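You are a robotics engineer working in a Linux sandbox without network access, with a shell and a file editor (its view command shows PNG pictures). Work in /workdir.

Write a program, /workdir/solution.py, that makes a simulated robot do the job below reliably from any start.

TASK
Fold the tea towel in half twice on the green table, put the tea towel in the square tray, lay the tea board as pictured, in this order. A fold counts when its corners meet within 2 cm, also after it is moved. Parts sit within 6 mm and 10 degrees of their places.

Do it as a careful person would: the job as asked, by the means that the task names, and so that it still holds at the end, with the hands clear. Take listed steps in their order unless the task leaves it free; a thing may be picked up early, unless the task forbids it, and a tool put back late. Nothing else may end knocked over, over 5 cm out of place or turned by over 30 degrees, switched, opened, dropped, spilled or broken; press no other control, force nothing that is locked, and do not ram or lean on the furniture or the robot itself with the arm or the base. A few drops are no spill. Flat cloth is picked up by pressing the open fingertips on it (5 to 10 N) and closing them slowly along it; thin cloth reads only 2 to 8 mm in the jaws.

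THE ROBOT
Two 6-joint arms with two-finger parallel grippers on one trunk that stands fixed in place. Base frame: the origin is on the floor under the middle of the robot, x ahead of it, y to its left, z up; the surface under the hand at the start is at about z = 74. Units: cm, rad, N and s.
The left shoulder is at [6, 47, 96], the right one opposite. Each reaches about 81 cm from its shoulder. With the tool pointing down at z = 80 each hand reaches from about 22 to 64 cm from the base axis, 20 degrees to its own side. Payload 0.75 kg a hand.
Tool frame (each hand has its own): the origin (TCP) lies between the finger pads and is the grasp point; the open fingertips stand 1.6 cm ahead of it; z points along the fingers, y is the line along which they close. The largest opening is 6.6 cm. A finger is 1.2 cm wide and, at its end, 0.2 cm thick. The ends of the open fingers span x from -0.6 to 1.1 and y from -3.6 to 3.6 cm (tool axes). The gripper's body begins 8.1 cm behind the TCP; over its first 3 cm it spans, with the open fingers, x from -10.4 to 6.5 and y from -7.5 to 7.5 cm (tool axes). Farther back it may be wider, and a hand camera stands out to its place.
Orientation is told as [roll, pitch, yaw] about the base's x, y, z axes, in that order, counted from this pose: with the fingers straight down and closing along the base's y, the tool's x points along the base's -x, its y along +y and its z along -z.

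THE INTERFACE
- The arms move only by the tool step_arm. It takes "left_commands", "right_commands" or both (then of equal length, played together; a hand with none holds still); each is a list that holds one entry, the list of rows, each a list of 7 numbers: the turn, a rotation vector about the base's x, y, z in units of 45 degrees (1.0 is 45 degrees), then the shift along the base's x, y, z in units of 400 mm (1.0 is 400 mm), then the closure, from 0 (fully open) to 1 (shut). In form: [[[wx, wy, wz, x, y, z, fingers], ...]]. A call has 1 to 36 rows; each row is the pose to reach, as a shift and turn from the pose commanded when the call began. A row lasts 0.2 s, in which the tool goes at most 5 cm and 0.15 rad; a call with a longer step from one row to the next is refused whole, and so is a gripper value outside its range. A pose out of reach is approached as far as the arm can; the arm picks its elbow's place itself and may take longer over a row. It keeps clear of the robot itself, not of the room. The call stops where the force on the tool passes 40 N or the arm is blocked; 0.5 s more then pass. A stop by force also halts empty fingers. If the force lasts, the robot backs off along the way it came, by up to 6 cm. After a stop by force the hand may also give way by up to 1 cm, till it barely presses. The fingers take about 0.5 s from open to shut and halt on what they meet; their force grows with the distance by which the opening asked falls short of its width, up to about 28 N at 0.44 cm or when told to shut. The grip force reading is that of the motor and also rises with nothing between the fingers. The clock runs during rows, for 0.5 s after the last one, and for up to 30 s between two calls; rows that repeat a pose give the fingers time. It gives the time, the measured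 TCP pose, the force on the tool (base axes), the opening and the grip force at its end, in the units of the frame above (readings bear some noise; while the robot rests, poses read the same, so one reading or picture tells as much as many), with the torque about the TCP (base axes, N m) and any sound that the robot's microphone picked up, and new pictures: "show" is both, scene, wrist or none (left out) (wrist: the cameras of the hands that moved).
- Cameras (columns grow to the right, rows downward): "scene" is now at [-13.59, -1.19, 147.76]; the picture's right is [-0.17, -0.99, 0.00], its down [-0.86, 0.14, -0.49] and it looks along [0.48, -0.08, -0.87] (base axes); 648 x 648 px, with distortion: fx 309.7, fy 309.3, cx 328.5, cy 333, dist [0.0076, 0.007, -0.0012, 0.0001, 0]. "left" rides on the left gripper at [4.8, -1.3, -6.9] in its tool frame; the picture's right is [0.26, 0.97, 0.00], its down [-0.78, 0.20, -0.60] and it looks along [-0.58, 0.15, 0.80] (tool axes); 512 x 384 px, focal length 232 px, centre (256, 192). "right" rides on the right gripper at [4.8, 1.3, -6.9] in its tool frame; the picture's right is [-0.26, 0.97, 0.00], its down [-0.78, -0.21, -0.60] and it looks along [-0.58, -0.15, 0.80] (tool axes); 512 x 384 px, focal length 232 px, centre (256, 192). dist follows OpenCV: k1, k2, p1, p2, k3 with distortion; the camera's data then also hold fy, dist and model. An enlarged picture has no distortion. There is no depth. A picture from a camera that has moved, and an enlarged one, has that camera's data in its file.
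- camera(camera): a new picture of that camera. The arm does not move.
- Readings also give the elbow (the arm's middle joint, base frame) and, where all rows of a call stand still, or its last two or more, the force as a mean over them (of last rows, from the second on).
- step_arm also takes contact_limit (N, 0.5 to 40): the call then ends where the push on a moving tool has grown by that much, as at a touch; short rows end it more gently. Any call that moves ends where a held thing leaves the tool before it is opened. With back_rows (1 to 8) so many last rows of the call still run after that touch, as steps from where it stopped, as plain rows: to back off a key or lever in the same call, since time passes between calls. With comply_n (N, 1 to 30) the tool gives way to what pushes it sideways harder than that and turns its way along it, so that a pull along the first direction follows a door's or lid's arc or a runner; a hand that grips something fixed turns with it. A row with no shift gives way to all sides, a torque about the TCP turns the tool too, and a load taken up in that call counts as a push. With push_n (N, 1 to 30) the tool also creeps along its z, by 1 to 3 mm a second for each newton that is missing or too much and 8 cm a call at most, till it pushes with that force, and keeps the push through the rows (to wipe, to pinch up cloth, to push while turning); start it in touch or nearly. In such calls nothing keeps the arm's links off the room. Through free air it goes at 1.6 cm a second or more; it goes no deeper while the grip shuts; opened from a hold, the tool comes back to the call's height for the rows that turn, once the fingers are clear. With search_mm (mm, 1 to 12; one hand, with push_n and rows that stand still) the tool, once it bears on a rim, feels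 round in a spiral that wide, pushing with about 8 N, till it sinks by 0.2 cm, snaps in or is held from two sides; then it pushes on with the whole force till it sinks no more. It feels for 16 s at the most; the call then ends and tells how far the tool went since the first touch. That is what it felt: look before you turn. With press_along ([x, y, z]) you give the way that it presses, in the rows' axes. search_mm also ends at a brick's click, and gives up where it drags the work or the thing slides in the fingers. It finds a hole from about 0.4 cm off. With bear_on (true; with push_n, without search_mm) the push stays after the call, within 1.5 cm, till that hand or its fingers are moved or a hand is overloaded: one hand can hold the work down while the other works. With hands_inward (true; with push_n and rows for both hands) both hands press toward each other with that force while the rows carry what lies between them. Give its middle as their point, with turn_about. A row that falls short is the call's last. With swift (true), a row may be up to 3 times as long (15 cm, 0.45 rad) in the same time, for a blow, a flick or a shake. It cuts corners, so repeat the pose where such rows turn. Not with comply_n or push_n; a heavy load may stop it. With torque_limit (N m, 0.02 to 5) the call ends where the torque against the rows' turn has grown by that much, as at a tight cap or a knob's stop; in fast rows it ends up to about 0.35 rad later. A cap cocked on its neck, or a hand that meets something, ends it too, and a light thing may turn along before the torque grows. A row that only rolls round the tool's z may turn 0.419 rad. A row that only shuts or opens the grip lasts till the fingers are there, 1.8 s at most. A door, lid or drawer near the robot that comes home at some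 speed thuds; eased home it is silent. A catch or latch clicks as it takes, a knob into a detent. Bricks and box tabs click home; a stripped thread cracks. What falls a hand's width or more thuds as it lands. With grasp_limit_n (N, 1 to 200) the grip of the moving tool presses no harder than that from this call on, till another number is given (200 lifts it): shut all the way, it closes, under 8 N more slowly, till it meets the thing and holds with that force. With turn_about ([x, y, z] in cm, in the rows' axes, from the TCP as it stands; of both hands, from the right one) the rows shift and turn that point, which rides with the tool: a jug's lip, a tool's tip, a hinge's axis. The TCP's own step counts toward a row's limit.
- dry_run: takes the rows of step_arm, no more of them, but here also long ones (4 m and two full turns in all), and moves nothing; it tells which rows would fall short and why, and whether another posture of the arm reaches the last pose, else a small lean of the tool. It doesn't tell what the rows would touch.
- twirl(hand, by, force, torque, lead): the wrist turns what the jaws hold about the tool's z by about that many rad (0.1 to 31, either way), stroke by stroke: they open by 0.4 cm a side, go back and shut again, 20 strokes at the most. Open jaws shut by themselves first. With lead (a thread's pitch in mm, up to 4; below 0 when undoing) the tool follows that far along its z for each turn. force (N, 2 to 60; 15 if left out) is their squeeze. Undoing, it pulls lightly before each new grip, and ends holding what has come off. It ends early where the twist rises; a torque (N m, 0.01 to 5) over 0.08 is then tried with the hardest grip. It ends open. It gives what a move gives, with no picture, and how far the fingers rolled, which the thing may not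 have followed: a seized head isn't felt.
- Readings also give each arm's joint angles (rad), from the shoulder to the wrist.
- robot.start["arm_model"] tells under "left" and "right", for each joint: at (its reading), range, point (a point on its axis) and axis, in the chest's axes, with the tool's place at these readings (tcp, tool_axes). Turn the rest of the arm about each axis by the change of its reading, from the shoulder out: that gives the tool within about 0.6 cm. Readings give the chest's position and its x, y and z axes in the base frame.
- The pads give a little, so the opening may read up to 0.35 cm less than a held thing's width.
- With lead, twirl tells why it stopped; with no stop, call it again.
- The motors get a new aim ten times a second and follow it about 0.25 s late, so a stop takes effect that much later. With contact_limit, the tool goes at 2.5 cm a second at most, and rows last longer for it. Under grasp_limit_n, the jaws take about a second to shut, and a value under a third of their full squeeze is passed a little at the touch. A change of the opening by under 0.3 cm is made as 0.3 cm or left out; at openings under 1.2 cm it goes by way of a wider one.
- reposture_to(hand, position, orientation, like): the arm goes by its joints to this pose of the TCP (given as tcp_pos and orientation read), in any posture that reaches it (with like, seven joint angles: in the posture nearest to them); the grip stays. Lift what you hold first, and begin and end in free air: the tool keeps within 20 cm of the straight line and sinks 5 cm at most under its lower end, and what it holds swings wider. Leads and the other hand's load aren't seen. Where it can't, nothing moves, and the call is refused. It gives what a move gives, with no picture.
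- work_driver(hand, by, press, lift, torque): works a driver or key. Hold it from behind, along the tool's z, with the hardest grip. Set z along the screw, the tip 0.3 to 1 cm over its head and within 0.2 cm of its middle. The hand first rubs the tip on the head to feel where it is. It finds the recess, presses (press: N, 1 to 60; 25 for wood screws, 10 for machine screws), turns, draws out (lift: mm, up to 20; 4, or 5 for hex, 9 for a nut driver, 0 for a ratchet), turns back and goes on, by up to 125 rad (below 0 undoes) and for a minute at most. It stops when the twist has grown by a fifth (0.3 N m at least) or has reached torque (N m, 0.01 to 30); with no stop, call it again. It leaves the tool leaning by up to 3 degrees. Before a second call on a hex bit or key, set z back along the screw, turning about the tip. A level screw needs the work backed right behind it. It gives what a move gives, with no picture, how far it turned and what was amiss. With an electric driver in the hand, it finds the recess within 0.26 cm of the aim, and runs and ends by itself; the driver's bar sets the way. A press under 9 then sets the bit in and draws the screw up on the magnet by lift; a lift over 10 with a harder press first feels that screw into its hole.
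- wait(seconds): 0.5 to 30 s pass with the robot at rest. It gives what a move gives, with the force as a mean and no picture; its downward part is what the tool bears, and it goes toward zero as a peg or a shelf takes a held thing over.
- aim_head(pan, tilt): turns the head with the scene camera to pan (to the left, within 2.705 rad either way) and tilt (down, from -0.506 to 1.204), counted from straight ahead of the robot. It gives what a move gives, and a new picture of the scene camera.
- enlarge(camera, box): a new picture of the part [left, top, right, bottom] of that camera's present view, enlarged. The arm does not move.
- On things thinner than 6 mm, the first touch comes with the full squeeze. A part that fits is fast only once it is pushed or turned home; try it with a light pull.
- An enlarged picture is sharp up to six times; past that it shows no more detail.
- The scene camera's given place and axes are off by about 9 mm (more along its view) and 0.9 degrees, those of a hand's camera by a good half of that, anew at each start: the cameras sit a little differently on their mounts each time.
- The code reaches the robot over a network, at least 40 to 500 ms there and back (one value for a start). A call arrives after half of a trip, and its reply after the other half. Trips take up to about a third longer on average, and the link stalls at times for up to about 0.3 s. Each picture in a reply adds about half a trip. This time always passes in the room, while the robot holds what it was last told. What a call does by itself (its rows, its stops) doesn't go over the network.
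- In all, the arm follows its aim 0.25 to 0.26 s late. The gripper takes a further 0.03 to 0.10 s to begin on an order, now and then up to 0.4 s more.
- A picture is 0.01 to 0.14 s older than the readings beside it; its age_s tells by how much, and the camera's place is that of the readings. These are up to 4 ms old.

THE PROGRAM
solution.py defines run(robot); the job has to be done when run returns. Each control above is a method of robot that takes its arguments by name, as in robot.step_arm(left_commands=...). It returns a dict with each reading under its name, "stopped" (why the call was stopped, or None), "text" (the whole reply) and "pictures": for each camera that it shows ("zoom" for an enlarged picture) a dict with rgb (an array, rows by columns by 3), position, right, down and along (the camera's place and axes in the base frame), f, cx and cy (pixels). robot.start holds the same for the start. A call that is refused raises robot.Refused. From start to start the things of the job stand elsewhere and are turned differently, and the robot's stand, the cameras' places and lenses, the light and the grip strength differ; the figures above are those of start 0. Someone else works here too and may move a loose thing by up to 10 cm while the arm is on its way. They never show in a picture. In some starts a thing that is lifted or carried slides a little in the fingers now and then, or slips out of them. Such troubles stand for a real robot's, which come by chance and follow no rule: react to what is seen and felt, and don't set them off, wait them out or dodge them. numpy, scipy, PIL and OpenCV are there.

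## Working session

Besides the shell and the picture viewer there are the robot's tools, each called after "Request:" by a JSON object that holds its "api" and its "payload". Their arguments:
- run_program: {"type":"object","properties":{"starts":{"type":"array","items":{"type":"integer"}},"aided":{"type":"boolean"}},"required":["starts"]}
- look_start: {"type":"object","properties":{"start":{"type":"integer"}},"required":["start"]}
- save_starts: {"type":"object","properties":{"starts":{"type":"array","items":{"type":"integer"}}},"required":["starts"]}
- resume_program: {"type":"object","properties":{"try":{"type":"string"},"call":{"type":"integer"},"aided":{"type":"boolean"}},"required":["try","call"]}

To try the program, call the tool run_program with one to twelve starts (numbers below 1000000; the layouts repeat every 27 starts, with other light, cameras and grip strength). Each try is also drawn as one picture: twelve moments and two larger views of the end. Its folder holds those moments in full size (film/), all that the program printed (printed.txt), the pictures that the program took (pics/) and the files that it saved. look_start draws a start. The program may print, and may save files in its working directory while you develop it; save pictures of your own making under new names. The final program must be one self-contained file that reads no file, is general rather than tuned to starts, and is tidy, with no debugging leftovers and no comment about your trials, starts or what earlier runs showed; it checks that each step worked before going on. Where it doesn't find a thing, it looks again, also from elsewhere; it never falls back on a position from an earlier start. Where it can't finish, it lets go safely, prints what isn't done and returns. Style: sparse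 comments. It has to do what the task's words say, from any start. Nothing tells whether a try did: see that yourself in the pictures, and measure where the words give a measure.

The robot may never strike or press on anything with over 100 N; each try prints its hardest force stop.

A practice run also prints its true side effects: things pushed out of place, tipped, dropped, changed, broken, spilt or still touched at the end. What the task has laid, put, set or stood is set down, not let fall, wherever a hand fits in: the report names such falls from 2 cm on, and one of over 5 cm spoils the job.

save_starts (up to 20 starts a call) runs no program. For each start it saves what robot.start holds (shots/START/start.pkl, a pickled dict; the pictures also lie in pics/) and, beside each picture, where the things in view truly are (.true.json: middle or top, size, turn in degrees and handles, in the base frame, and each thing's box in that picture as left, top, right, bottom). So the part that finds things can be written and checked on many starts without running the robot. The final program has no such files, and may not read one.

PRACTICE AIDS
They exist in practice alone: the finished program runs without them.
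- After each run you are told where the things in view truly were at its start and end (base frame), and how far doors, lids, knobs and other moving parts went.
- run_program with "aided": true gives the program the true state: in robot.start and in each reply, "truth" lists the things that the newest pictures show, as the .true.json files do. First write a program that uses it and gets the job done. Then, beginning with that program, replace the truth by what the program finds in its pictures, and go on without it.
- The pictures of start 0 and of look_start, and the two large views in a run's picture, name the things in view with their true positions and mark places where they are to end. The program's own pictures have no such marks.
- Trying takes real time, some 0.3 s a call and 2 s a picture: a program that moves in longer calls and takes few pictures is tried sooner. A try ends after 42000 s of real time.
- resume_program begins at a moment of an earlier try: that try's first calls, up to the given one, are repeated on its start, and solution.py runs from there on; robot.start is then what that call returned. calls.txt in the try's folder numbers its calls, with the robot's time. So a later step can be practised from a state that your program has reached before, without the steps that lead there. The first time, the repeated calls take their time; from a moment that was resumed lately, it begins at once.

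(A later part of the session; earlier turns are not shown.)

View /workdir/pics/a.png

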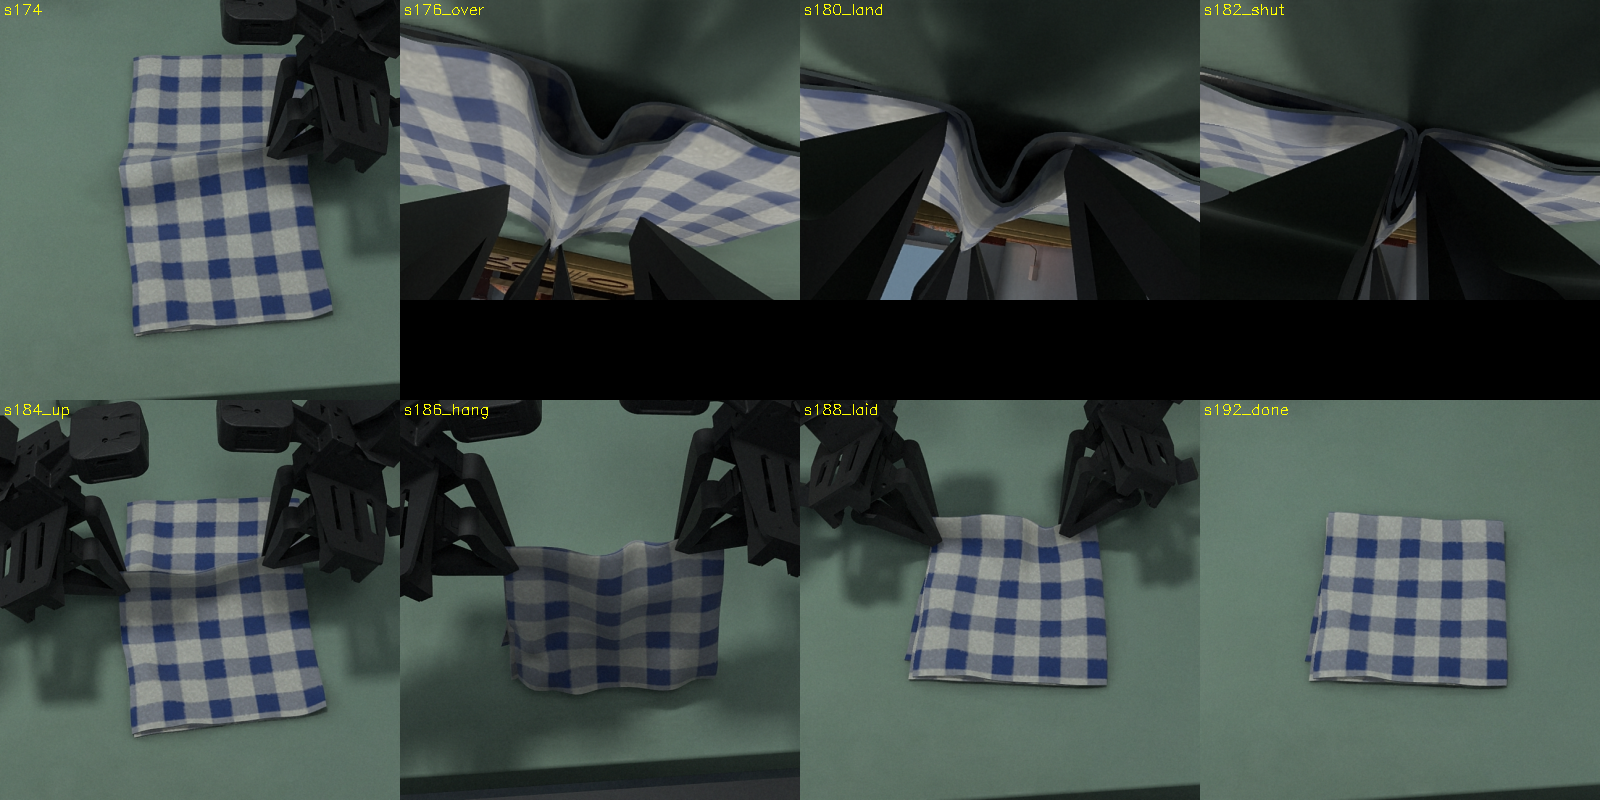

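```bash
cd /workdir; cat src/d_scene.py src/e_porter.py
```

```text
# ---------------------------------------------------------------- what stands where

TRAY_SIZE = np.array([21.5, 21.5])
TRAY_FLOOR, TRAY_RIM, BOARD_RIM = TABLE + 0.5, TABLE + 3.0, TABLE + 2.2
SQUARE = np.array([[1.0, 1.0], [-1.0, 1.0], [-1.0, -1.0], [1.0, -1.0]]) / 2
FOLDING_SIZE = np.array([36.0, 33.0])
MAP = Grid(*WORK_AREA, 0.4)


def within(place, size, xy):
    return np.all(np.abs((xy[..., :2] - place[:2]) @ rz(place[2])[:2, :2]) <= size / 2, -1)


def enclosing_box(points):
    """Place (x, y, yaw) and size of the least rectangle round some points, with its shorter side first."""
    centre, size, degrees = cv2.minAreaRect(np.float32(points))
    return np.append(centre, np.radians(degrees + 90 * (size[0] > size[1]))), np.sort(size)


def wooden_box(view, size):
    grid = Grid(*WORK_AREA, 0.15)
    wood = grown(shrunk(grid.rectify(view, view.tones["wood"], TABLE + 1.3) > 0.5, 1), 1)
    labels, _ = ndimage.label(grown(wood, 3))
    for label in np.flatnonzero(np.bincount(labels[wood]) * grid.step ** 2 > 100):
        place, sides = enclosing_box(grid.outline(wood & (labels == label)))
        if np.all((sides > size - 1.5) & (sides < size + 3.5)):
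            return place
    return None


def towel_patch(view, grid, others, ground, z):
    """The cells that the towel covers: its checks, and the white between them."""
    cloth, blue, navy, lit = (ground & (grid.rectify(view, view.tones[tone] * ~others, z) > 0.5)
                              for tone in ("cloth", "blue", "navy", "lit"))
    checked = np.min([grid.ring_mean(mask, 0, 4.5) for mask in (navy, blue & ~navy & lit, cloth & ~blue)], 0)
    if checked.max() < 0.07:
        return np.zeros(grid.shape, bool)
    speck = 0.25 / grid.step
    near = grid.distance_to(grown(shrunk(blue, speck), speck)) < 2.2
    labels, _ = ndimage.label(near & shrunk(grown(cloth, speck), speck))
    totals = np.bincount(labels[checked > checked.max() / 2])
    return ndimage.binary_fill_holes(labels == 1 + np.argmax(totals[1:]))


class Scene:
    """The board, the tray, the tea things, the towel and whatever else is in the way, as last seen."""

    def __init__(self, rig, board, view):
        self.rig, self.board, self.tray = rig, board, None
        self.board_box = wooden_box(view, BOARD_SIZE)
        self.loose, self.laid = [], []
        self.study(view)

    def survey(self):
        self.rig.park()
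        self.study(self.rig.calibrated("scene", self.rig.raw_panorama()))

    def study(self, view):
        self.view = view
        self.follow_board(wooden_box(view, BOARD_SIZE))
        tray = wooden_box(view, TRAY_SIZE)
        self.tray = self.tray if tray is None else tray
        if self.tray is None:
            raise Trouble("the tray is not in sight")
        self.loose = []
        known = self.spot(view, *WORK_AREA)
        self.ground = self.table_top(view)
        self.towel = towel_patch(view, MAP, known, self.ground, TABLE + 0.3)
        for place, size, top in ((self.board, BOARD_SIZE, BOARD_RIM), (self.tray, TRAY_SIZE, TRAY_RIM)):
            box = on_board(place, SQUARE * (size + 0.6))
            known |= fill_hull(np.zeros(known.shape, np.uint8), view.project(np.r_[at(box, TABLE), at(box, top)])) > 0
        self.map_clutter(view, known)

    def follow_board(self, box):
        if box is None or self.board_box is None:
            return
        turned = wrap(2 * (box[2] - self.board_box[2])) / 2
        if norm(box[:2] - self.board_box[:2]) > 0.4 or abs(turned) > 0.03:
            motion = np.append(box[:2], turned)
            for thing in self.laid:
                thing.foot = on_board(motion, thing.foot - at(self.board_box, 0.0))
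                thing.yaw += turned
            self.board = np.append(on_board(motion, self.board[:2] - self.board_box[:2]), self.board[2] + turned)
            self.board_box = box

    def missing(self, kind):
        return kind.count - sum(thing.kind is kind for thing in self.loose + self.laid)

    def pixels_of_things(self, view):
        pixels = np.zeros(view.rgb.shape[:2], bool)
        for thing in self.laid + self.loose:
            pixels |= silhouette(view, thing) > 0
        return pixels

    def spot(self, view, low, high):
        """Add the things that a view shows and that are not known yet; gives the pixels of all known ones."""
        known = self.pixels_of_things(view)
        found = [thing for kind in KINDS if self.missing(kind) for thing in find(view, kind, low, high, TABLE)]
        for thing in found:
            thing.proof -= 0.15 * (thing.kind is LID)
        for thing in sorted(found, key=lambda thing: -thing.proof):
            pixels = silhouette(view, thing) > 0
            if thing.proof > 0.6 and self.missing(thing.kind) and known[pixels].mean() < 0.5:
                rim = thing.kind.rims[0][1]
                raised = at(view.on_plane(view.project(thing.foot + rim * UP), DECK + rim), DECK)
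                if within(self.board, BOARD_SIZE, raised):
                    thing.foot = raised
                self.loose.append(thing)
                known |= pixels
        return grown(known, 3)

    def table_top(self, view):
        green = shrunk(MAP.rectify(view, view.tones["green"] * view.tones["lit"], TABLE) > 0.5, 2)
        labels, _ = ndimage.label(green)
        green &= np.bincount(labels[green], minlength=labels.max() + 1)[labels] > 300
        top = np.argwhere(grown(green, 2) | within(self.board, BOARD_SIZE, MAP.xy))[:, ::-1]
        return fill_hull(np.zeros(MAP.shape, np.uint8), top) > 0

    def map_clutter(self, view, known):
        """The heights of unknown things, as far as their silhouettes allow."""
        strange = np.float32(grown(shrunk((view.tones["green"] == 0) & ~known, 2), 2))
        column = shrunk(self.ground, 3) & (MAP.rectify(view, view.tones["seen"], TABLE) > 0.5)
        rise = np.zeros(MAP.shape)
        for height in np.arange(0.3, 16):
            column &= MAP.rectify(view, 1 - strange, TABLE + height) < 0.5
            rise += column
        self.clutter = TABLE + np.where(grown(self.towel, 2), 0, np.where(rise > 15, 30, np.minimum(rise, 8)))

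    def floor(self, xy):
        if within(self.board, BOARD_SIZE, xy):
            return DECK
        return TRAY_FLOOR if within(self.tray, TRAY_SIZE, xy) else TABLE

    def heights(self, without=(), towel=4.0):
        heights = np.maximum(self.clutter, TABLE + self.towel * np.minimum(0.5 + MAP.distance_to(~self.towel), towel))
        for place, size, rim, floor in ((self.board, BOARD_SIZE, BOARD_RIM, DECK),
                                        (self.tray, TRAY_SIZE, TRAY_RIM, TRAY_FLOOR)):
            level = np.where(within(place, size - 1.8, MAP.xy), floor, rim)
            heights = np.maximum(heights, level * within(place, size, MAP.xy))
        for thing in self.loose + self.laid:
            if thing not in without:
                heights = np.maximum(heights, np.maximum(body_heights(thing), limb_heights(thing)))
        return heights

    def folding_place(self):
        """The middle of the patch of table that suits both hands best and needs the least clearing."""
        window = tuple(int(side / MAP.step) | 1 for side in FOLDING_SIZE[::-1])
        blocked = (self.heights(self.loose, towel=0) > TABLE) | ~self.ground
        cost = 300 * (1 - cv2.blur(np.float32(~blocked), window, borderType=cv2.BORDER_CONSTANT))
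        cost += 0.2 * np.abs(MAP.xy[..., 0] - 44) + 0.1 * np.abs(MAP.xy[..., 1])
        for thing in self.loose:
            cost += 0.5 * within(at(thing.foot, 0.0), FOLDING_SIZE + 2 * thing.kind.span, MAP.xy)
        return MAP.peak(-cv2.GaussianBlur(cost, (0, 0), 1.5))


def body_heights(thing):
    radii, heights = np.array(thing.kind.outline[::-1]).T
    widest = np.argmax(radii) + 1
    distance = norm(MAP.xy - thing.foot[:2])
    return (thing.foot[2] + np.interp(distance, radii[:widest], heights[:widest])) * (distance < radii.max())


def limb_heights(thing):
    limbs = thing.kind is POT and within(np.append(thing.foot[:2], thing.yaw), np.array([13.0, 1.2]), MAP.xy)
    return (thing.foot[2] + 5.3) * limbs * np.ones(MAP.shape)


# ---------------------------------------------------------------- planning grasps and ways

LEANS = np.radians([0, 10, 20, 30, 38, 45, 50, 55, 60])
YAWS = np.radians(np.arange(0, 360, 10))


@cache
def gripper_points(opening):
    """Points on the gripper's hull in tool axes, each with how far it lies behind the fingertips."""
    points = [[x, side * (opening / 2 + y), TIP - back] for back in (0, 0.7, 1.4, 2.2, 3.5, 5, 6.5, 8) for side in (1, -1)
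              for x in (-0.6 - 0.1 * back, 0, 0.6 + 0.22 * back) for y in (0, 0.3 + 0.33 * back)]
    points += [[x, y, -6.4] for x in (3.0, 6.5) for y in (-3.5, 0, 3.5)]
    points += [[x, y, z] for x in (-3.5, 0, 3.5) for y in (-7.5, -5.2, 5.2, 7.5) for z in (-8.1, -12)]
    points += [[x, y, z] for z, back in ((-8.1, -10.4), (-10.7, -10.4), (-13.3, -12.3), (-16, -12.3))
               for x in np.linspace(back, 6.5, 8) for y in (-3.3, 0, 3.3)]
    points += [[x, y, z] for x in (-5, 0, 5) for y in (-4, 0, 4) for z in (-19, -22.5)]
    return np.array(points), np.minimum(TIP - np.array(points)[:, 2], 9)


class Room:
    """Tells how far the gripper stays from a map of heights."""

    def __init__(self, heights):
        self.levels = TABLE + np.r_[np.arange(0, 10, 0.25), 20]
        self.gaps = np.stack([MAP.distance_to(heights > level + 0.01) for level in self.levels]) - MAP.step / 2

    def spare(self, position, axes, opening):
        points, back = gripper_points(opening)
        points = position + points @ axes.T
        level = np.searchsorted(self.levels, points[:, 2] + 0.05 - 0.1 * back) - 1
        gaps = self.gaps[(np.maximum(level, 0), *MAP.index(points))]
        return np.where((level < 0) & (back > 2), -1, gaps - 0.08 * back).min()


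def grasp_pose(thing, lean, yaw):
    kind, axes = thing.kind, tool(yaw, lean, yaw)
    height = kind.grip + (0.1 if kind is POT else 0.3) * np.sin(lean)
    return thing.foot + height * UP + (kind.depth - TIP) * axes[:, 2], axes


def grasp_costs(hand, thing, room):
    """What each grasp costs, by lean and by yaw from the thing's own; infinite if blocked or out of reach."""
    costs = np.full((len(LEANS), len(YAWS)), np.inf)
    distance = norm((thing.foot - SHOULDER[hand])[:2])
    off = np.abs(wrap(thing.yaw + YAWS - bearing(hand, thing.foot)))
    for row, lean in enumerate(LEANS):
        near_enough = np.hypot(distance - 22 * np.sin(lean) * np.cos(off), 20 * np.sin(lean) * np.sin(off)) < 60
        for column in np.flatnonzero(near_enough & (off < (1.5 if row else 2.7))):
            position, axes = grasp_pose(thing, lean, thing.yaw + YAWS[column])
            spare = room.spare(position, axes, thing.kind.jaws())
            effort = strain(hand, position, axes) if spare > 0.1 else 1
            if effort < 1:
                costs[row, column] = 1.5 * effort ** 2 + 3 * max(0, 1 - spare) + 0.15 * off[column]
    return costs + LEANS[:, None] * (1.5 if thing.kind in (CUP, INFUSER, LID) else 2.5)


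@dataclass
class Plan:
    cost: float
    hand: str
    lean: float
    taking: float   # the hand's yaw from the thing's own, where it is taken and where it is set down
    setting: float


def best_plan(kind, taking, setting):
    """Join the grasp costs of both hands at two places. The pot keeps its yaw in the hand."""
    plans = []
    for hand in HANDS:
        if kind is POT:
            total = taking[hand] + setting[hand]
            row, first = np.unravel_index(np.argmin(total), total.shape)
            last = first
        else:
            total = taking[hand].min(1) + setting[hand].min(1)
            row = np.argmin(total)
            first, last = np.argmin(taking[hand][row]), np.argmin(setting[hand][row])
        plans.append(Plan(total.min(), hand, LEANS[row], YAWS[first], YAWS[last]))
    return min(plans, key=lambda plan: plan.cost)


def shortest_way(cost, start, end):
    """The cheapest way over the map, smoothed, in steps of about 1 cm."""
    cost = cost[::2, ::2]
    node = np.arange(cost.size).reshape(cost.shape)
    pairs = [(node[:-1], node[1:]), (node[:, :-1], node[:, 1:]), (node[:-1, :-1], node[1:, 1:]),
             (node[:-1, 1:], node[1:, :-1])]
    a, b = (np.concatenate([pair[k].ravel() for pair in pairs]) for k in (0, 1))
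    xy = MAP.xy[::2, ::2].reshape(-1, 2)
    graph = coo_matrix((norm(xy[a] - xy[b]) * (cost.flat[a] + cost.flat[b]), (a, b)), shape=(cost.size,) * 2)
    first, last = (np.argmin(norm(xy - point[:2])) for point in (start, end))
    onward = dijkstra(graph, directed=False, indices=last, return_predecessors=True)[1]
    nodes = [first]
    while nodes[-1] != last:
        nodes.append(onward[nodes[-1]])
    way = np.vstack([start[:2], xy[nodes][1:-1], end[:2]])
    straight = np.linspace(way[0], way[-1], len(way))
    way[1:-1] = (straight + ndimage.gaussian_filter1d(way - straight, 1.5, axis=0))[1:-1]
    return way


def carry_route(scene, thing, place, plan):
    """Waypoints that keep a held thing low, round what stands in the way where that is possible."""
    hand, kind = plan.hand, thing.kind
    heights = scene.heights([thing], towel=6.5).astype(np.float32)
    tall = heights > TABLE + 20
    heights[tall] = TABLE
    radius = norm(MAP.xy - SHOULDER[hand][:2])
    ends = [norm((end.foot - SHOULDER[hand])[:2]) for end in (thing, place)]
    awkward = np.maximum(radius - max(*ends, 55), 0) + np.maximum(min(*ends, 27 + 20 * np.sin(plan.lean)) - radius, 0)
    rise = cv2.dilate(heights, disc((kind.span + 2.4) / MAP.step)) - TABLE
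    awkward += 3 * np.maximum(13 - MAP.distance_to(tall), 0) + 2 * ~shrunk(scene.ground, 6)
    way = shortest_way(1 + 0.3 * rise ** 2 + 5 * awkward, thing.foot, place.foot)
    offs = [wrap(end.yaw + yaw - bearing(hand, end.foot)) for end, yaw in ((thing, plan.taking), (place, plan.setting))]
    count = int(max(len(way) / 3.2, abs(offs[1] - offs[0]) / 0.1)) + 2
    way = np.stack([np.interp(np.linspace(0, len(way) - 1, count), np.arange(len(way)), v) for v in way.T], 1)
    padded = cv2.dilate(heights, disc(1.2 / MAP.step))
    body = np.vstack([at(radius * CIRCLE[::4], 0.0) for radius in np.arange(0.1, kind.radius + 0.2, 0.7)])
    poses, needs = [], []
    for xy, off in zip(way, np.linspace(*offs, count)):
        yaw = bearing(hand, xy) + off
        position, axes = grasp_pose(Thing(kind, at(xy, 0.0)), plan.lean, yaw)
        points = [at(xy, 0.0) + body, position + gripper_points(kind.width)[0] @ axes.T]
        for limb in POT_LIMBS if kind is POT else ():
            points.append(at(xy + limb[:, :1] * heading(yaw - plan.taking), limb[:, 1] - 0.8))
        points = np.vstack(points)
        poses.append((position, axes))
        needs.append(np.max(padded[MAP.index(points)] - points[:, 2]) + 1.7)
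    needs = ndimage.maximum_filter1d(needs, 3)
    needs = np.max([need - 2.5 * np.abs(np.arange(count) - k) for k, need in enumerate(needs)], 0)
    return [(position + need * UP, axes, None) for (position, axes), need in zip(poses, needs)]
```

```bash
cd /workdir; cat src/f_hands.py src/c_things.py
```

```text
# ---------------------------------------------------------------- moving the tea things

CRUISE = TABLE + 13.5
LOOK_BACK = 6.5


def other(hand):
    return HANDS[1 - HANDS.index(hand)]


class Porter:
    """Picks up the tea things and sets them down."""

    def __init__(self, rig, scene):
        self.rig, self.scene = rig, scene

    def options(self, thing, place, room=None):
        """Grasp costs for a thing as if it stood at a place."""
        under = [laid for laid in self.scene.laid if norm((laid.foot - place.foot)[:2]) < 1.5]
        room = room or Room(self.scene.heights([thing, *under]))
        return {hand: grasp_costs(hand, place, room) for hand in HANDS}

    def free_spots(self, thing, cost, count):
        """The best places for a thing on the bare table, by a map of costs."""
        span = thing.kind.span
        gap = MAP.distance_to(self.scene.heights([thing]) > TABLE) - span
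        cost = cost + 4 * np.maximum(2.6 - gap, 0) ** 2
        cost[(gap < 1.4) | (MAP.distance_to(~self.scene.ground) < thing.kind.radius + 2.8)] = np.inf
        for _ in range(count):
            if cost.min() == np.inf:
                return
            xy = MAP.peak(-cost)
            yield Thing(thing.kind, at(xy, TABLE), thing.yaw)
            cost[norm(MAP.xy - xy) < 3.5] = np.inf

    def stepping_stones(self, thing, taking, setting):
        """Stops on the table on the way to a place, each with the cost of the whole way and the plan to get there."""
        room = Room(self.scene.heights([thing]))
        takers = [hand for hand in HANDS if np.isfinite(taking[hand]).any()]
        if not takers:
            return
        far = [np.min([norm(MAP.xy - SHOULDER[hand][:2]) for hand in hands], 0) for hands in (takers, ["right"])]
        cost = sum(np.abs(np.clip(reach, 40, 54) - reach) for reach in far) + 0.05 * norm(MAP.xy - thing.foot[:2])
        for spot in self.free_spots(thing, cost, 10):
            there = self.options(thing, spot, room)
            for steps in range(0, len(YAWS), 2) if thing.kind is POT else [0]:
                turned = {hand: np.roll(costs, -steps, 1) for hand, costs in there.items()}
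                first, second = best_plan(thing.kind, taking, turned), best_plan(thing.kind, turned, setting)
                stop = Thing(thing.kind, spot.foot, spot.yaw + YAWS[steps])
                yield first.cost + second.cost + 0.03 * norm(spot.foot - thing.foot) + 1.0, stop, first

    def workable(self, thing, place, plan):
        return plan.cost < np.inf and all(strain(plan.hand, position, axes) < 1.1
                                          for position, axes, _ in carry_route(self.scene, thing, place, plan))

    def next_leg(self, thing, place):
        """Where a thing goes next on its way to a place, and by which plan; None if there is no way."""
        taking, setting = self.options(thing, thing), self.options(thing, place)
        direct = best_plan(thing.kind, taking, setting)
        if direct.cost < 3.5 and self.workable(thing, place, direct):
            return place, direct
        legs = [(direct.cost, place, direct), *self.stepping_stones(thing, taking, setting)]
        for cost, stop, plan in sorted(legs, key=lambda leg: leg[0])[:60]:
            if cost < np.inf and self.workable(thing, stop, plan):
                return stop, plan
        return None

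    def fly(self, hand, position, axes, opening):
        """Bring an empty hand to a pose from above, with the other hand out of the way."""
        rig = self.rig
        if norm(rig.position(other(hand)) - PARK[other(hand)]) > 5:
            rig.park([other(hand)])
        here, top = rig.position(hand), max(CRUISE, position[2] + 1.5)
        way = [(at(here, top), None, None)] if here[2] < top - 1 else []
        rig.move({hand: way + [(at(position, top), axes, opening), (position, None, None)]})

    def observe(self, hand, thing):
        """A thing as the hand's camera sees it near where it should be, or None."""
        kind = thing.kind
        view = self.rig.look(hand, thing.foot + kind.rims[0][1] * UP, kind.span + 1.5)
        foot, proof = fit_rims(view, kind, thing.foot, 1.2)
        return Thing(kind, foot, pot_yaw(view, foot) if kind is POT else 0.0, proof) if proof > 0.55 else None

    def approach(self, hand, position, axes, back, entry, tolerance):
        """Come to a pose against the direction back, lined up before the last stretch, the entry."""
        rig = self.rig
        for attempt in range(3):
            for gap in (1.3, 0.7, 0.3):
                if rig.go(hand, position + (entry + gap) * back, axes, rows=2, speed=2.0):
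                    return False
                error = rig.position(hand) - position - (entry + gap) * back
                lined_up = norm(np.cross(error, back)) < tolerance * (1 + attempt / 2 + (gap < 0.5) / 2)
                if lined_up and gap < 1 and abs(error @ back) < 0.25:
                    break
            if lined_up:
                break
            rig.go(hand, position + (entry + 2.2) * back, axes)
        else:
            return False
        for gap in (entry / 2, 0.0) if entry > 2 else (0.0,):
            if rig.go(hand, position + gap * back, axes, rows=2, speed=0.7):
                return False
        if (rig.position(hand) - position) @ back > 0.15:
            rig.go(hand, position, axes)
        return abs((rig.position(hand) - position) @ back) < 0.45

    def let_go(self, hand, kind):
        position, axes = self.rig.pose(hand)
        self.rig.move({hand: [(None, None, kind.jaws(0.6))] * 2 + [
            (position - 2 * axes[:, 2], None, None), (position - LOOK_BACK * axes[:, 2], None, kind.jaws())]}, rows=2)

    def holds(self, hand, kind):
        return -0.75 < self.rig.opening(hand) - kind.width < 0.45

    def take(self, thing, plan):
        rig, hand, kind = self.rig, plan.hand, thing.kind
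        yaw = thing.yaw + plan.taking
        position, axes = grasp_pose(thing, plan.lean, yaw)
        self.fly(hand, position - LOOK_BACK * axes[:, 2], axes, kind.jaws())
        seen = self.observe(hand, thing)
        if seen is None:
            return False
        thing.foot = seen.foot
        position, axes = grasp_pose(thing, plan.lean, yaw)
        entry = kind.height - kind.grip + kind.depth + kind.radius * np.sin(plan.lean) / 2
        if self.approach(hand, position, axes, -axes[:, 2], entry, 0.2):
            rig.move({hand: [(None, None, kind.width + 1.0 if kind is POT else 0.0)] * 2}, grasp_limit_n=20)
            if self.holds(hand, kind):
                return True
        self.let_go(hand, kind)
        return False

    def in_hand(self, hand, kind, foot):
        """Where a held thing's foot really is, given where it should be."""
        view = self.rig.look(hand, foot + kind.rims[0][1] * UP, kind.rims[0][0] + 1.0)
        seen, proof = fit_rims(view, kind, foot, 0.7)
        return seen if proof > 0.4 else foot

    def carry(self, thing, place, plan):
        """Take a thing to a place. Tells whether it was seen there in the end; the scene is kept up to date."""
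        rig, hand, kind = self.rig, plan.hand, thing.kind
        if not self.take(thing, plan):
            return False
        position, axes = rig.pose(hand)
        offset = axes.T @ (thing.foot - position) * [1, 0, 1]
        seated = place.foot[2] > TABLE
        entry, drop = kind.sink * seated, 0.6 * (kind is INFUSER and seated)
        route = carry_route(self.scene, thing, place, plan)
        goal, axes = grasp_pose(place, plan.lean, place.yaw + plan.setting)
        hover = goal + (entry + 2.2) * UP
        route += [(at(hover, max(hover[2] + 0.8, route[-1][0][2])), None, None), (hover, None, None)]
        done = not rig.move({hand: route[:1] + route}, speed=3.4) and self.holds(hand, kind)
        if done:
            if seated:
                position, held = rig.pose(hand)
                offset = held.T @ (self.in_hand(hand, kind, position + held @ offset) - position)
            goal = place.foot + drop * UP - axes @ offset
            done = self.approach(hand, goal, axes, UP, entry - drop, 0.12 if seated else 0.6)
        self.let_go(hand, kind)
        seen = self.observe(hand, place) if done else None
        if seen is not None:
            thing.foot, thing.yaw = seen.foot, seen.yaw
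        return seen is not None

    def bring(self, thing, place):
        """Carry a thing to a place, by stops on the table if need be."""
        for _ in range(4):
            leg = self.next_leg(thing, place)
            if leg is None or not self.carry(thing, *leg):
                return False
            if leg[0] is place:
                return True
        return False

    def ease(self, thing):
        return min(costs.min() for costs in self.options(thing, thing).values())

    def set_aside(self, thing, keep_out):
        """Move a thing to a free spot of the table outside an area."""
        taking, room = self.options(thing, thing), Room(self.scene.heights([thing]))
        takers = [hand for hand in HANDS if np.isfinite(taking[hand]).any()]
        if not takers:
            return False
        reach = np.min([norm(MAP.xy - SHOULDER[hand][:2]) for hand in takers], 0)
        margin = MAP.distance_to(keep_out) - thing.kind.span
        cost = np.abs(np.clip(reach, 28, 56) - reach) + 0.05 * norm(MAP.xy - thing.foot[:2]) + np.maximum(4 - margin, 0)
        legs = []
        for rank, spot in enumerate(self.free_spots(thing, np.where(margin > 0.5, cost, np.inf), 10)):
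            plan = best_plan(thing.kind, taking, self.options(thing, spot, room))
            legs.append((plan.cost + 0.3 * rank, spot, plan))
        for _, spot, plan in sorted(legs, key=lambda leg: leg[0]):
            if self.workable(thing, spot, plan):
                return self.carry(thing, spot, plan)
        return False

    def make_way(self, thing):
        """Move the nearest neighbour that can be taken away from a thing that cannot."""
        for neighbour in sorted(self.scene.loose, key=lambda near: norm(near.foot - thing.foot))[1:4]:
            if self.ease(neighbour) < np.inf:
                return self.set_aside(neighbour, norm(MAP.xy - thing.foot[:2]) < 13)
        return False

    def clear(self, area):
        """Take the tea things off an area of the table."""
        for _ in range(16):
            gap = MAP.distance_to(area)
            inside = [thing for thing in self.scene.loose if gap[MAP.index(thing.foot)] < thing.kind.span - 0.3]
            if not inside:
                return
            thing = min(inside, key=self.ease)
            if self.ease(thing) < np.inf:
                self.set_aside(thing, area)
            elif not self.make_way(thing):
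                return
            self.scene.survey()

    def search(self):
        """Look over the table with the hands' cameras for things that the head does not see."""
        for hand, side in (("right", -1), ("left", 1)):
            for x, y in ((30, 22), (30, 52), (48, 50), (48, 20), (36, 0)):
                if not any(self.scene.missing(kind) for kind in KINDS):
                    return
                position = np.array([x, side * y, TABLE + 27])
                self.fly(hand, position, facing(position, at([x + 18, side * y], TABLE), 0.65, 0.0), JAW)
                view = self.rig.calibrated(hand, self.rig.raw_look(hand, position - 27 * UP, 60))
                self.scene.spot(view, [x - 5, side * y - 22], [x + 38, side * y + 22])

    def lay(self, kind, place_now):
        """Put a thing of a kind in its place on the board, and see that it sits there."""
        scene = self.scene
        for _ in range(7):
            scene.survey()
            if not any(thing.kind is kind for thing in scene.loose):
                self.search()
            place = place_now()
            choice = [(self.ease(thing) + 0.03 * norm(thing.foot - place.foot), thing)
                      for thing in scene.loose if thing.kind is kind]
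            if not choice:
                continue
            cost, thing = min(choice, key=lambda entry: entry[0])
            if cost == np.inf:
                self.make_way(thing)
                continue
            for slack in (1.0, 1.3, 1.6):
                if not self.bring(thing, place):
                    break
                if norm((thing.foot - place.foot)[:2]) < 0.25 * slack and abs(wrap(thing.yaw - place.yaw)) < 0.08 * slack:
                    scene.loose.remove(thing)
                    scene.laid.append(thing)
                    return thing
        raise Trouble(f"a {kind.name} could not be put in its place")

    def lay_board(self):
        scene = self.scene
        rings = sorted(STAND_RINGS, key=lambda ring: -norm(on_board(scene.board, ring) - SHOULDER["right"][:2]))
        stands = [self.lay(STAND, lambda: Thing(STAND, at(on_board(scene.board, ring), DECK))) for ring in rings]
        for stand in stands:
            self.lay(CUP, lambda: Thing(CUP, stand.foot + 0.8 * UP))
        pot = self.lay(POT, lambda: Thing(POT, at(on_board(scene.board, POT_RING), DECK), scene.board[2]))
        self.lay(INFUSER, lambda: Thing(INFUSER, pot.foot + 2.25 * UP))
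        self.lay(LID, lambda: Thing(LID, pot.foot + 5.3 * UP))


# ---------------------------------------------------------------- finding the tea things

@dataclass(frozen=True)
class Kind:
    name: str
    count: int
    outline: tuple  # as (radius, height)
    rims: tuple     # circular edges, as (radius, height)
    face: str       # the tone inside the first rim
    grip: float     # height at which the fingers hold it
    depth: float    # how far the fingertips go past that
    width: float    # between the fingers there
    sink: float     # how deep it sits in its place

    @property
    def radius(self):
        return max(radius for radius, _ in self.outline)

    @property
    def height(self):
        return self.outline[-1][1]

    @property
    def span(self):
        return 6.6 if self is POT else self.radius

    def jaws(self, clearance=1.2):
        """The opening that leaves the fingers clear of it; the pot is held from inside its mouth."""
        return 0.6 if self is POT else min(JAW, self.width + 2 * clearance)


STAND = Kind("cup stand", 3, ((2.85, 0), (2.85, 1.15)), ((2.85, 1.15), (1.83, 1.15)), "clay",
             grip=0.85, depth=0.4, width=5.7, sink=0.3)
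CUP = Kind("cup", 3, ((1.55, 0), (2.45, 1.5), (2.7, 4.0)), ((2.7, 4.0), (2.42, 4.0)), "white",
           grip=3.6, depth=1.4, width=5.4, sink=0.4)
POT = Kind("pot", 1, ((2.5, 0), (3.25, 1.2), (3.4, 2.5), (3.15, 3.6), (2.35, 5.6)), ((2.05, 5.6),), "dark clay",
           grip=5.6, depth=1.3, width=2.2, sink=0.3)
INFUSER = Kind("infuser", 1, ((1.75, 0), (2.4, 3.55)), ((2.4, 3.55), (1.54, 3.55)), "steel",
               grip=3.45, depth=0.8, width=4.8, sink=3.35)
LID = Kind("lid", 1, ((1.4, 0), (2.5, 0.5), (2.5, 0.7), (0.7, 3.0)), ((2.5, 0.7),), "clay",
           grip=2.4, depth=0.65, width=1.4, sink=0.5)
KINDS = (POT, CUP, INFUSER, STAND, LID)
# The centre lines of the pot's handle and spout, as (distance from the axis toward the handle, height, radius).
POT_LIMBS = (np.array([[3.0, 4.35, 0.4], [4.1, 4.55, 0.4], [5.1, 4.75, 0.4], [5.9, 4.3, 0.4], [6.15, 3.3, 0.4],
                       [5.9, 2.4, 0.4], [5.1, 1.95, 0.4], [3.4, 1.65, 0.4]]),
             np.array([[-3.4, 2.7, 0.8], [-4.6, 3.2, 0.65], [-5.2, 4.2, 0.45], [-5.55, 5.0, 0.35]]))
CIRCLE = heading(np.linspace(0, 2 * np.pi, 72, endpoint=False))


@dataclass(eq=False)
class Thing:
    kind: Kind
    foot: np.ndarray
    yaw: float = 0.0
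    proof: float = 0.0


def fill_hull(mask, pixels, value=1):
    hull = cv2.convexHull(np.round(np.reshape(pixels, (-1, 2))).astype(np.int32))
    cv2.fillConvexPoly(mask, hull, value)
    return mask


def silhouette(view, thing):
    mask = np.zeros(view.rgb.shape[:2], np.uint8)
    fill_hull(mask, view.project(thing.foot + np.vstack([at(r * CIRCLE, z) for r, z in thing.kind.outline])))
    for limb in POT_LIMBS if thing.kind is POT else ():
        points = thing.foot + at(limb[:, :1] * heading(thing.yaw), limb[:, 1])
        discs = view.project(points)[:, None] + (limb[:, 2] * view.pixels_per_cm(points))[:, None, None] * CIRCLE
        for k in range(len(limb) - 1):
            fill_hull(mask, discs[k:k + 2])
    return mask


def fit_rims(view, kind, guess, reach):
    """The foot near a guess at which a kind's rims show best, and the share of them that shows."""
    step, n = 0.04, int(reach / 0.04)
    half = n + int(kind.rims[0][0] / step) + 3
    grid = Grid(guess[:2] - half * step, guess[:2] + (half + 0.5) * step, step)
    pixel = 1 / step / view.pixels_per_cm(guess)
    blur = max(0.7, 0.6 * pixel)
    plane = cv2.GaussianBlur(grid.rectify(view, view.levels, guess[2] + kind.rims[0][1]), (0, 0), blur)
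    dx, dy = (slope * np.float32(np.hypot(blur, 1.2 * pixel)) for slope in np.gradient(plane, axis=(0, 1)))
    xx, xy, yy = (dx * dx).sum(-1), (dx * dy).sum(-1), (dy * dy).sum(-1)
    votes = []
    for radius, _ in kind.rims:
        for c, s in CIRCLE.tolist():
            i, j = round(half - n + radius * c / step), round(half - n + radius * s / step)
            window = np.s_[i:i + 2 * n + 1, j:j + 2 * n + 1]
            across = np.abs(c * c * xx[window] + 2 * c * s * xy[window] + s * s * yy[window])
            edge = np.maximum(np.sqrt(across) - 2 * np.sqrt(np.abs(xx[window] + yy[window] - across)), 0)
            votes.append(edge / (edge + 0.08))
    score = cv2.GaussianBlur(np.mean(votes, 0), (0, 0), 1.0)
    i, j = np.unravel_index(np.argmax(score), score.shape)
    return guess + [(i - n) * step, (j - n) * step, 0], np.mean(np.array(votes)[:, i, j] > 0.25)


def pot_yaw(view, foot):
    pixel, pad = view.project(foot + 3 * UP), 9 * view.pixels_per_cm(foot)
    (left, top), (right, bottom) = np.maximum(pixel - pad, 0).astype(int), (pixel + pad).astype(int)
    part = View(view.rgb[top:bottom, left:right], view.f, view.centre - [left, top], view.position, view.axes)
    red, light, blue = np.moveaxis(view.levels[top:bottom, left:right], -1, 0)
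    worth = np.clip((red + blue - 2 * light - 0.22) / 0.15, -1, 1) * (red - light > 0.2) - (red - light < 0.1)

    def best(yaws):
        return max(yaws, key=lambda yaw: (worth * silhouette(part, Thing(POT, foot, yaw))).sum())

    return best(best(np.radians(np.arange(0, 360, 5))) + np.radians(np.arange(-4, 5)))


def find(view, kind, low, high, floor):
    """Things of a kind that stand at a height within a box, the best shown first."""
    grid = Grid(np.subtract(low, 4), np.add(high, 4), 0.2)
    edge, height = kind.rims[0]
    face = grid.rectify(view, view.tones[kind.face], floor + height)
    match = grid.ring_mean(face, 0, edge - 0.25) - 0.65 * grid.ring_mean(face, edge + 0.3, edge + 1.0)
    match = cv2.GaussianBlur(match, (0, 0), 1.5) * np.all((grid.xy >= low) & (grid.xy <= high), -1)
    found = []
    for _ in range(15):
        if match.max() < 0.4:
            break
        guess = at(grid.peak(match), floor)
        match[norm(grid.xy - guess[:2]) < 3.0] = 0
        foot, proof = fit_rims(view, kind, guess, 0.8)
        if proof > 0.4:
            found.append(Thing(kind, foot, pot_yaw(view, foot) if kind is POT else 0.0, proof))
    return sorted(found, key=lambda thing: -thing.proof)
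```

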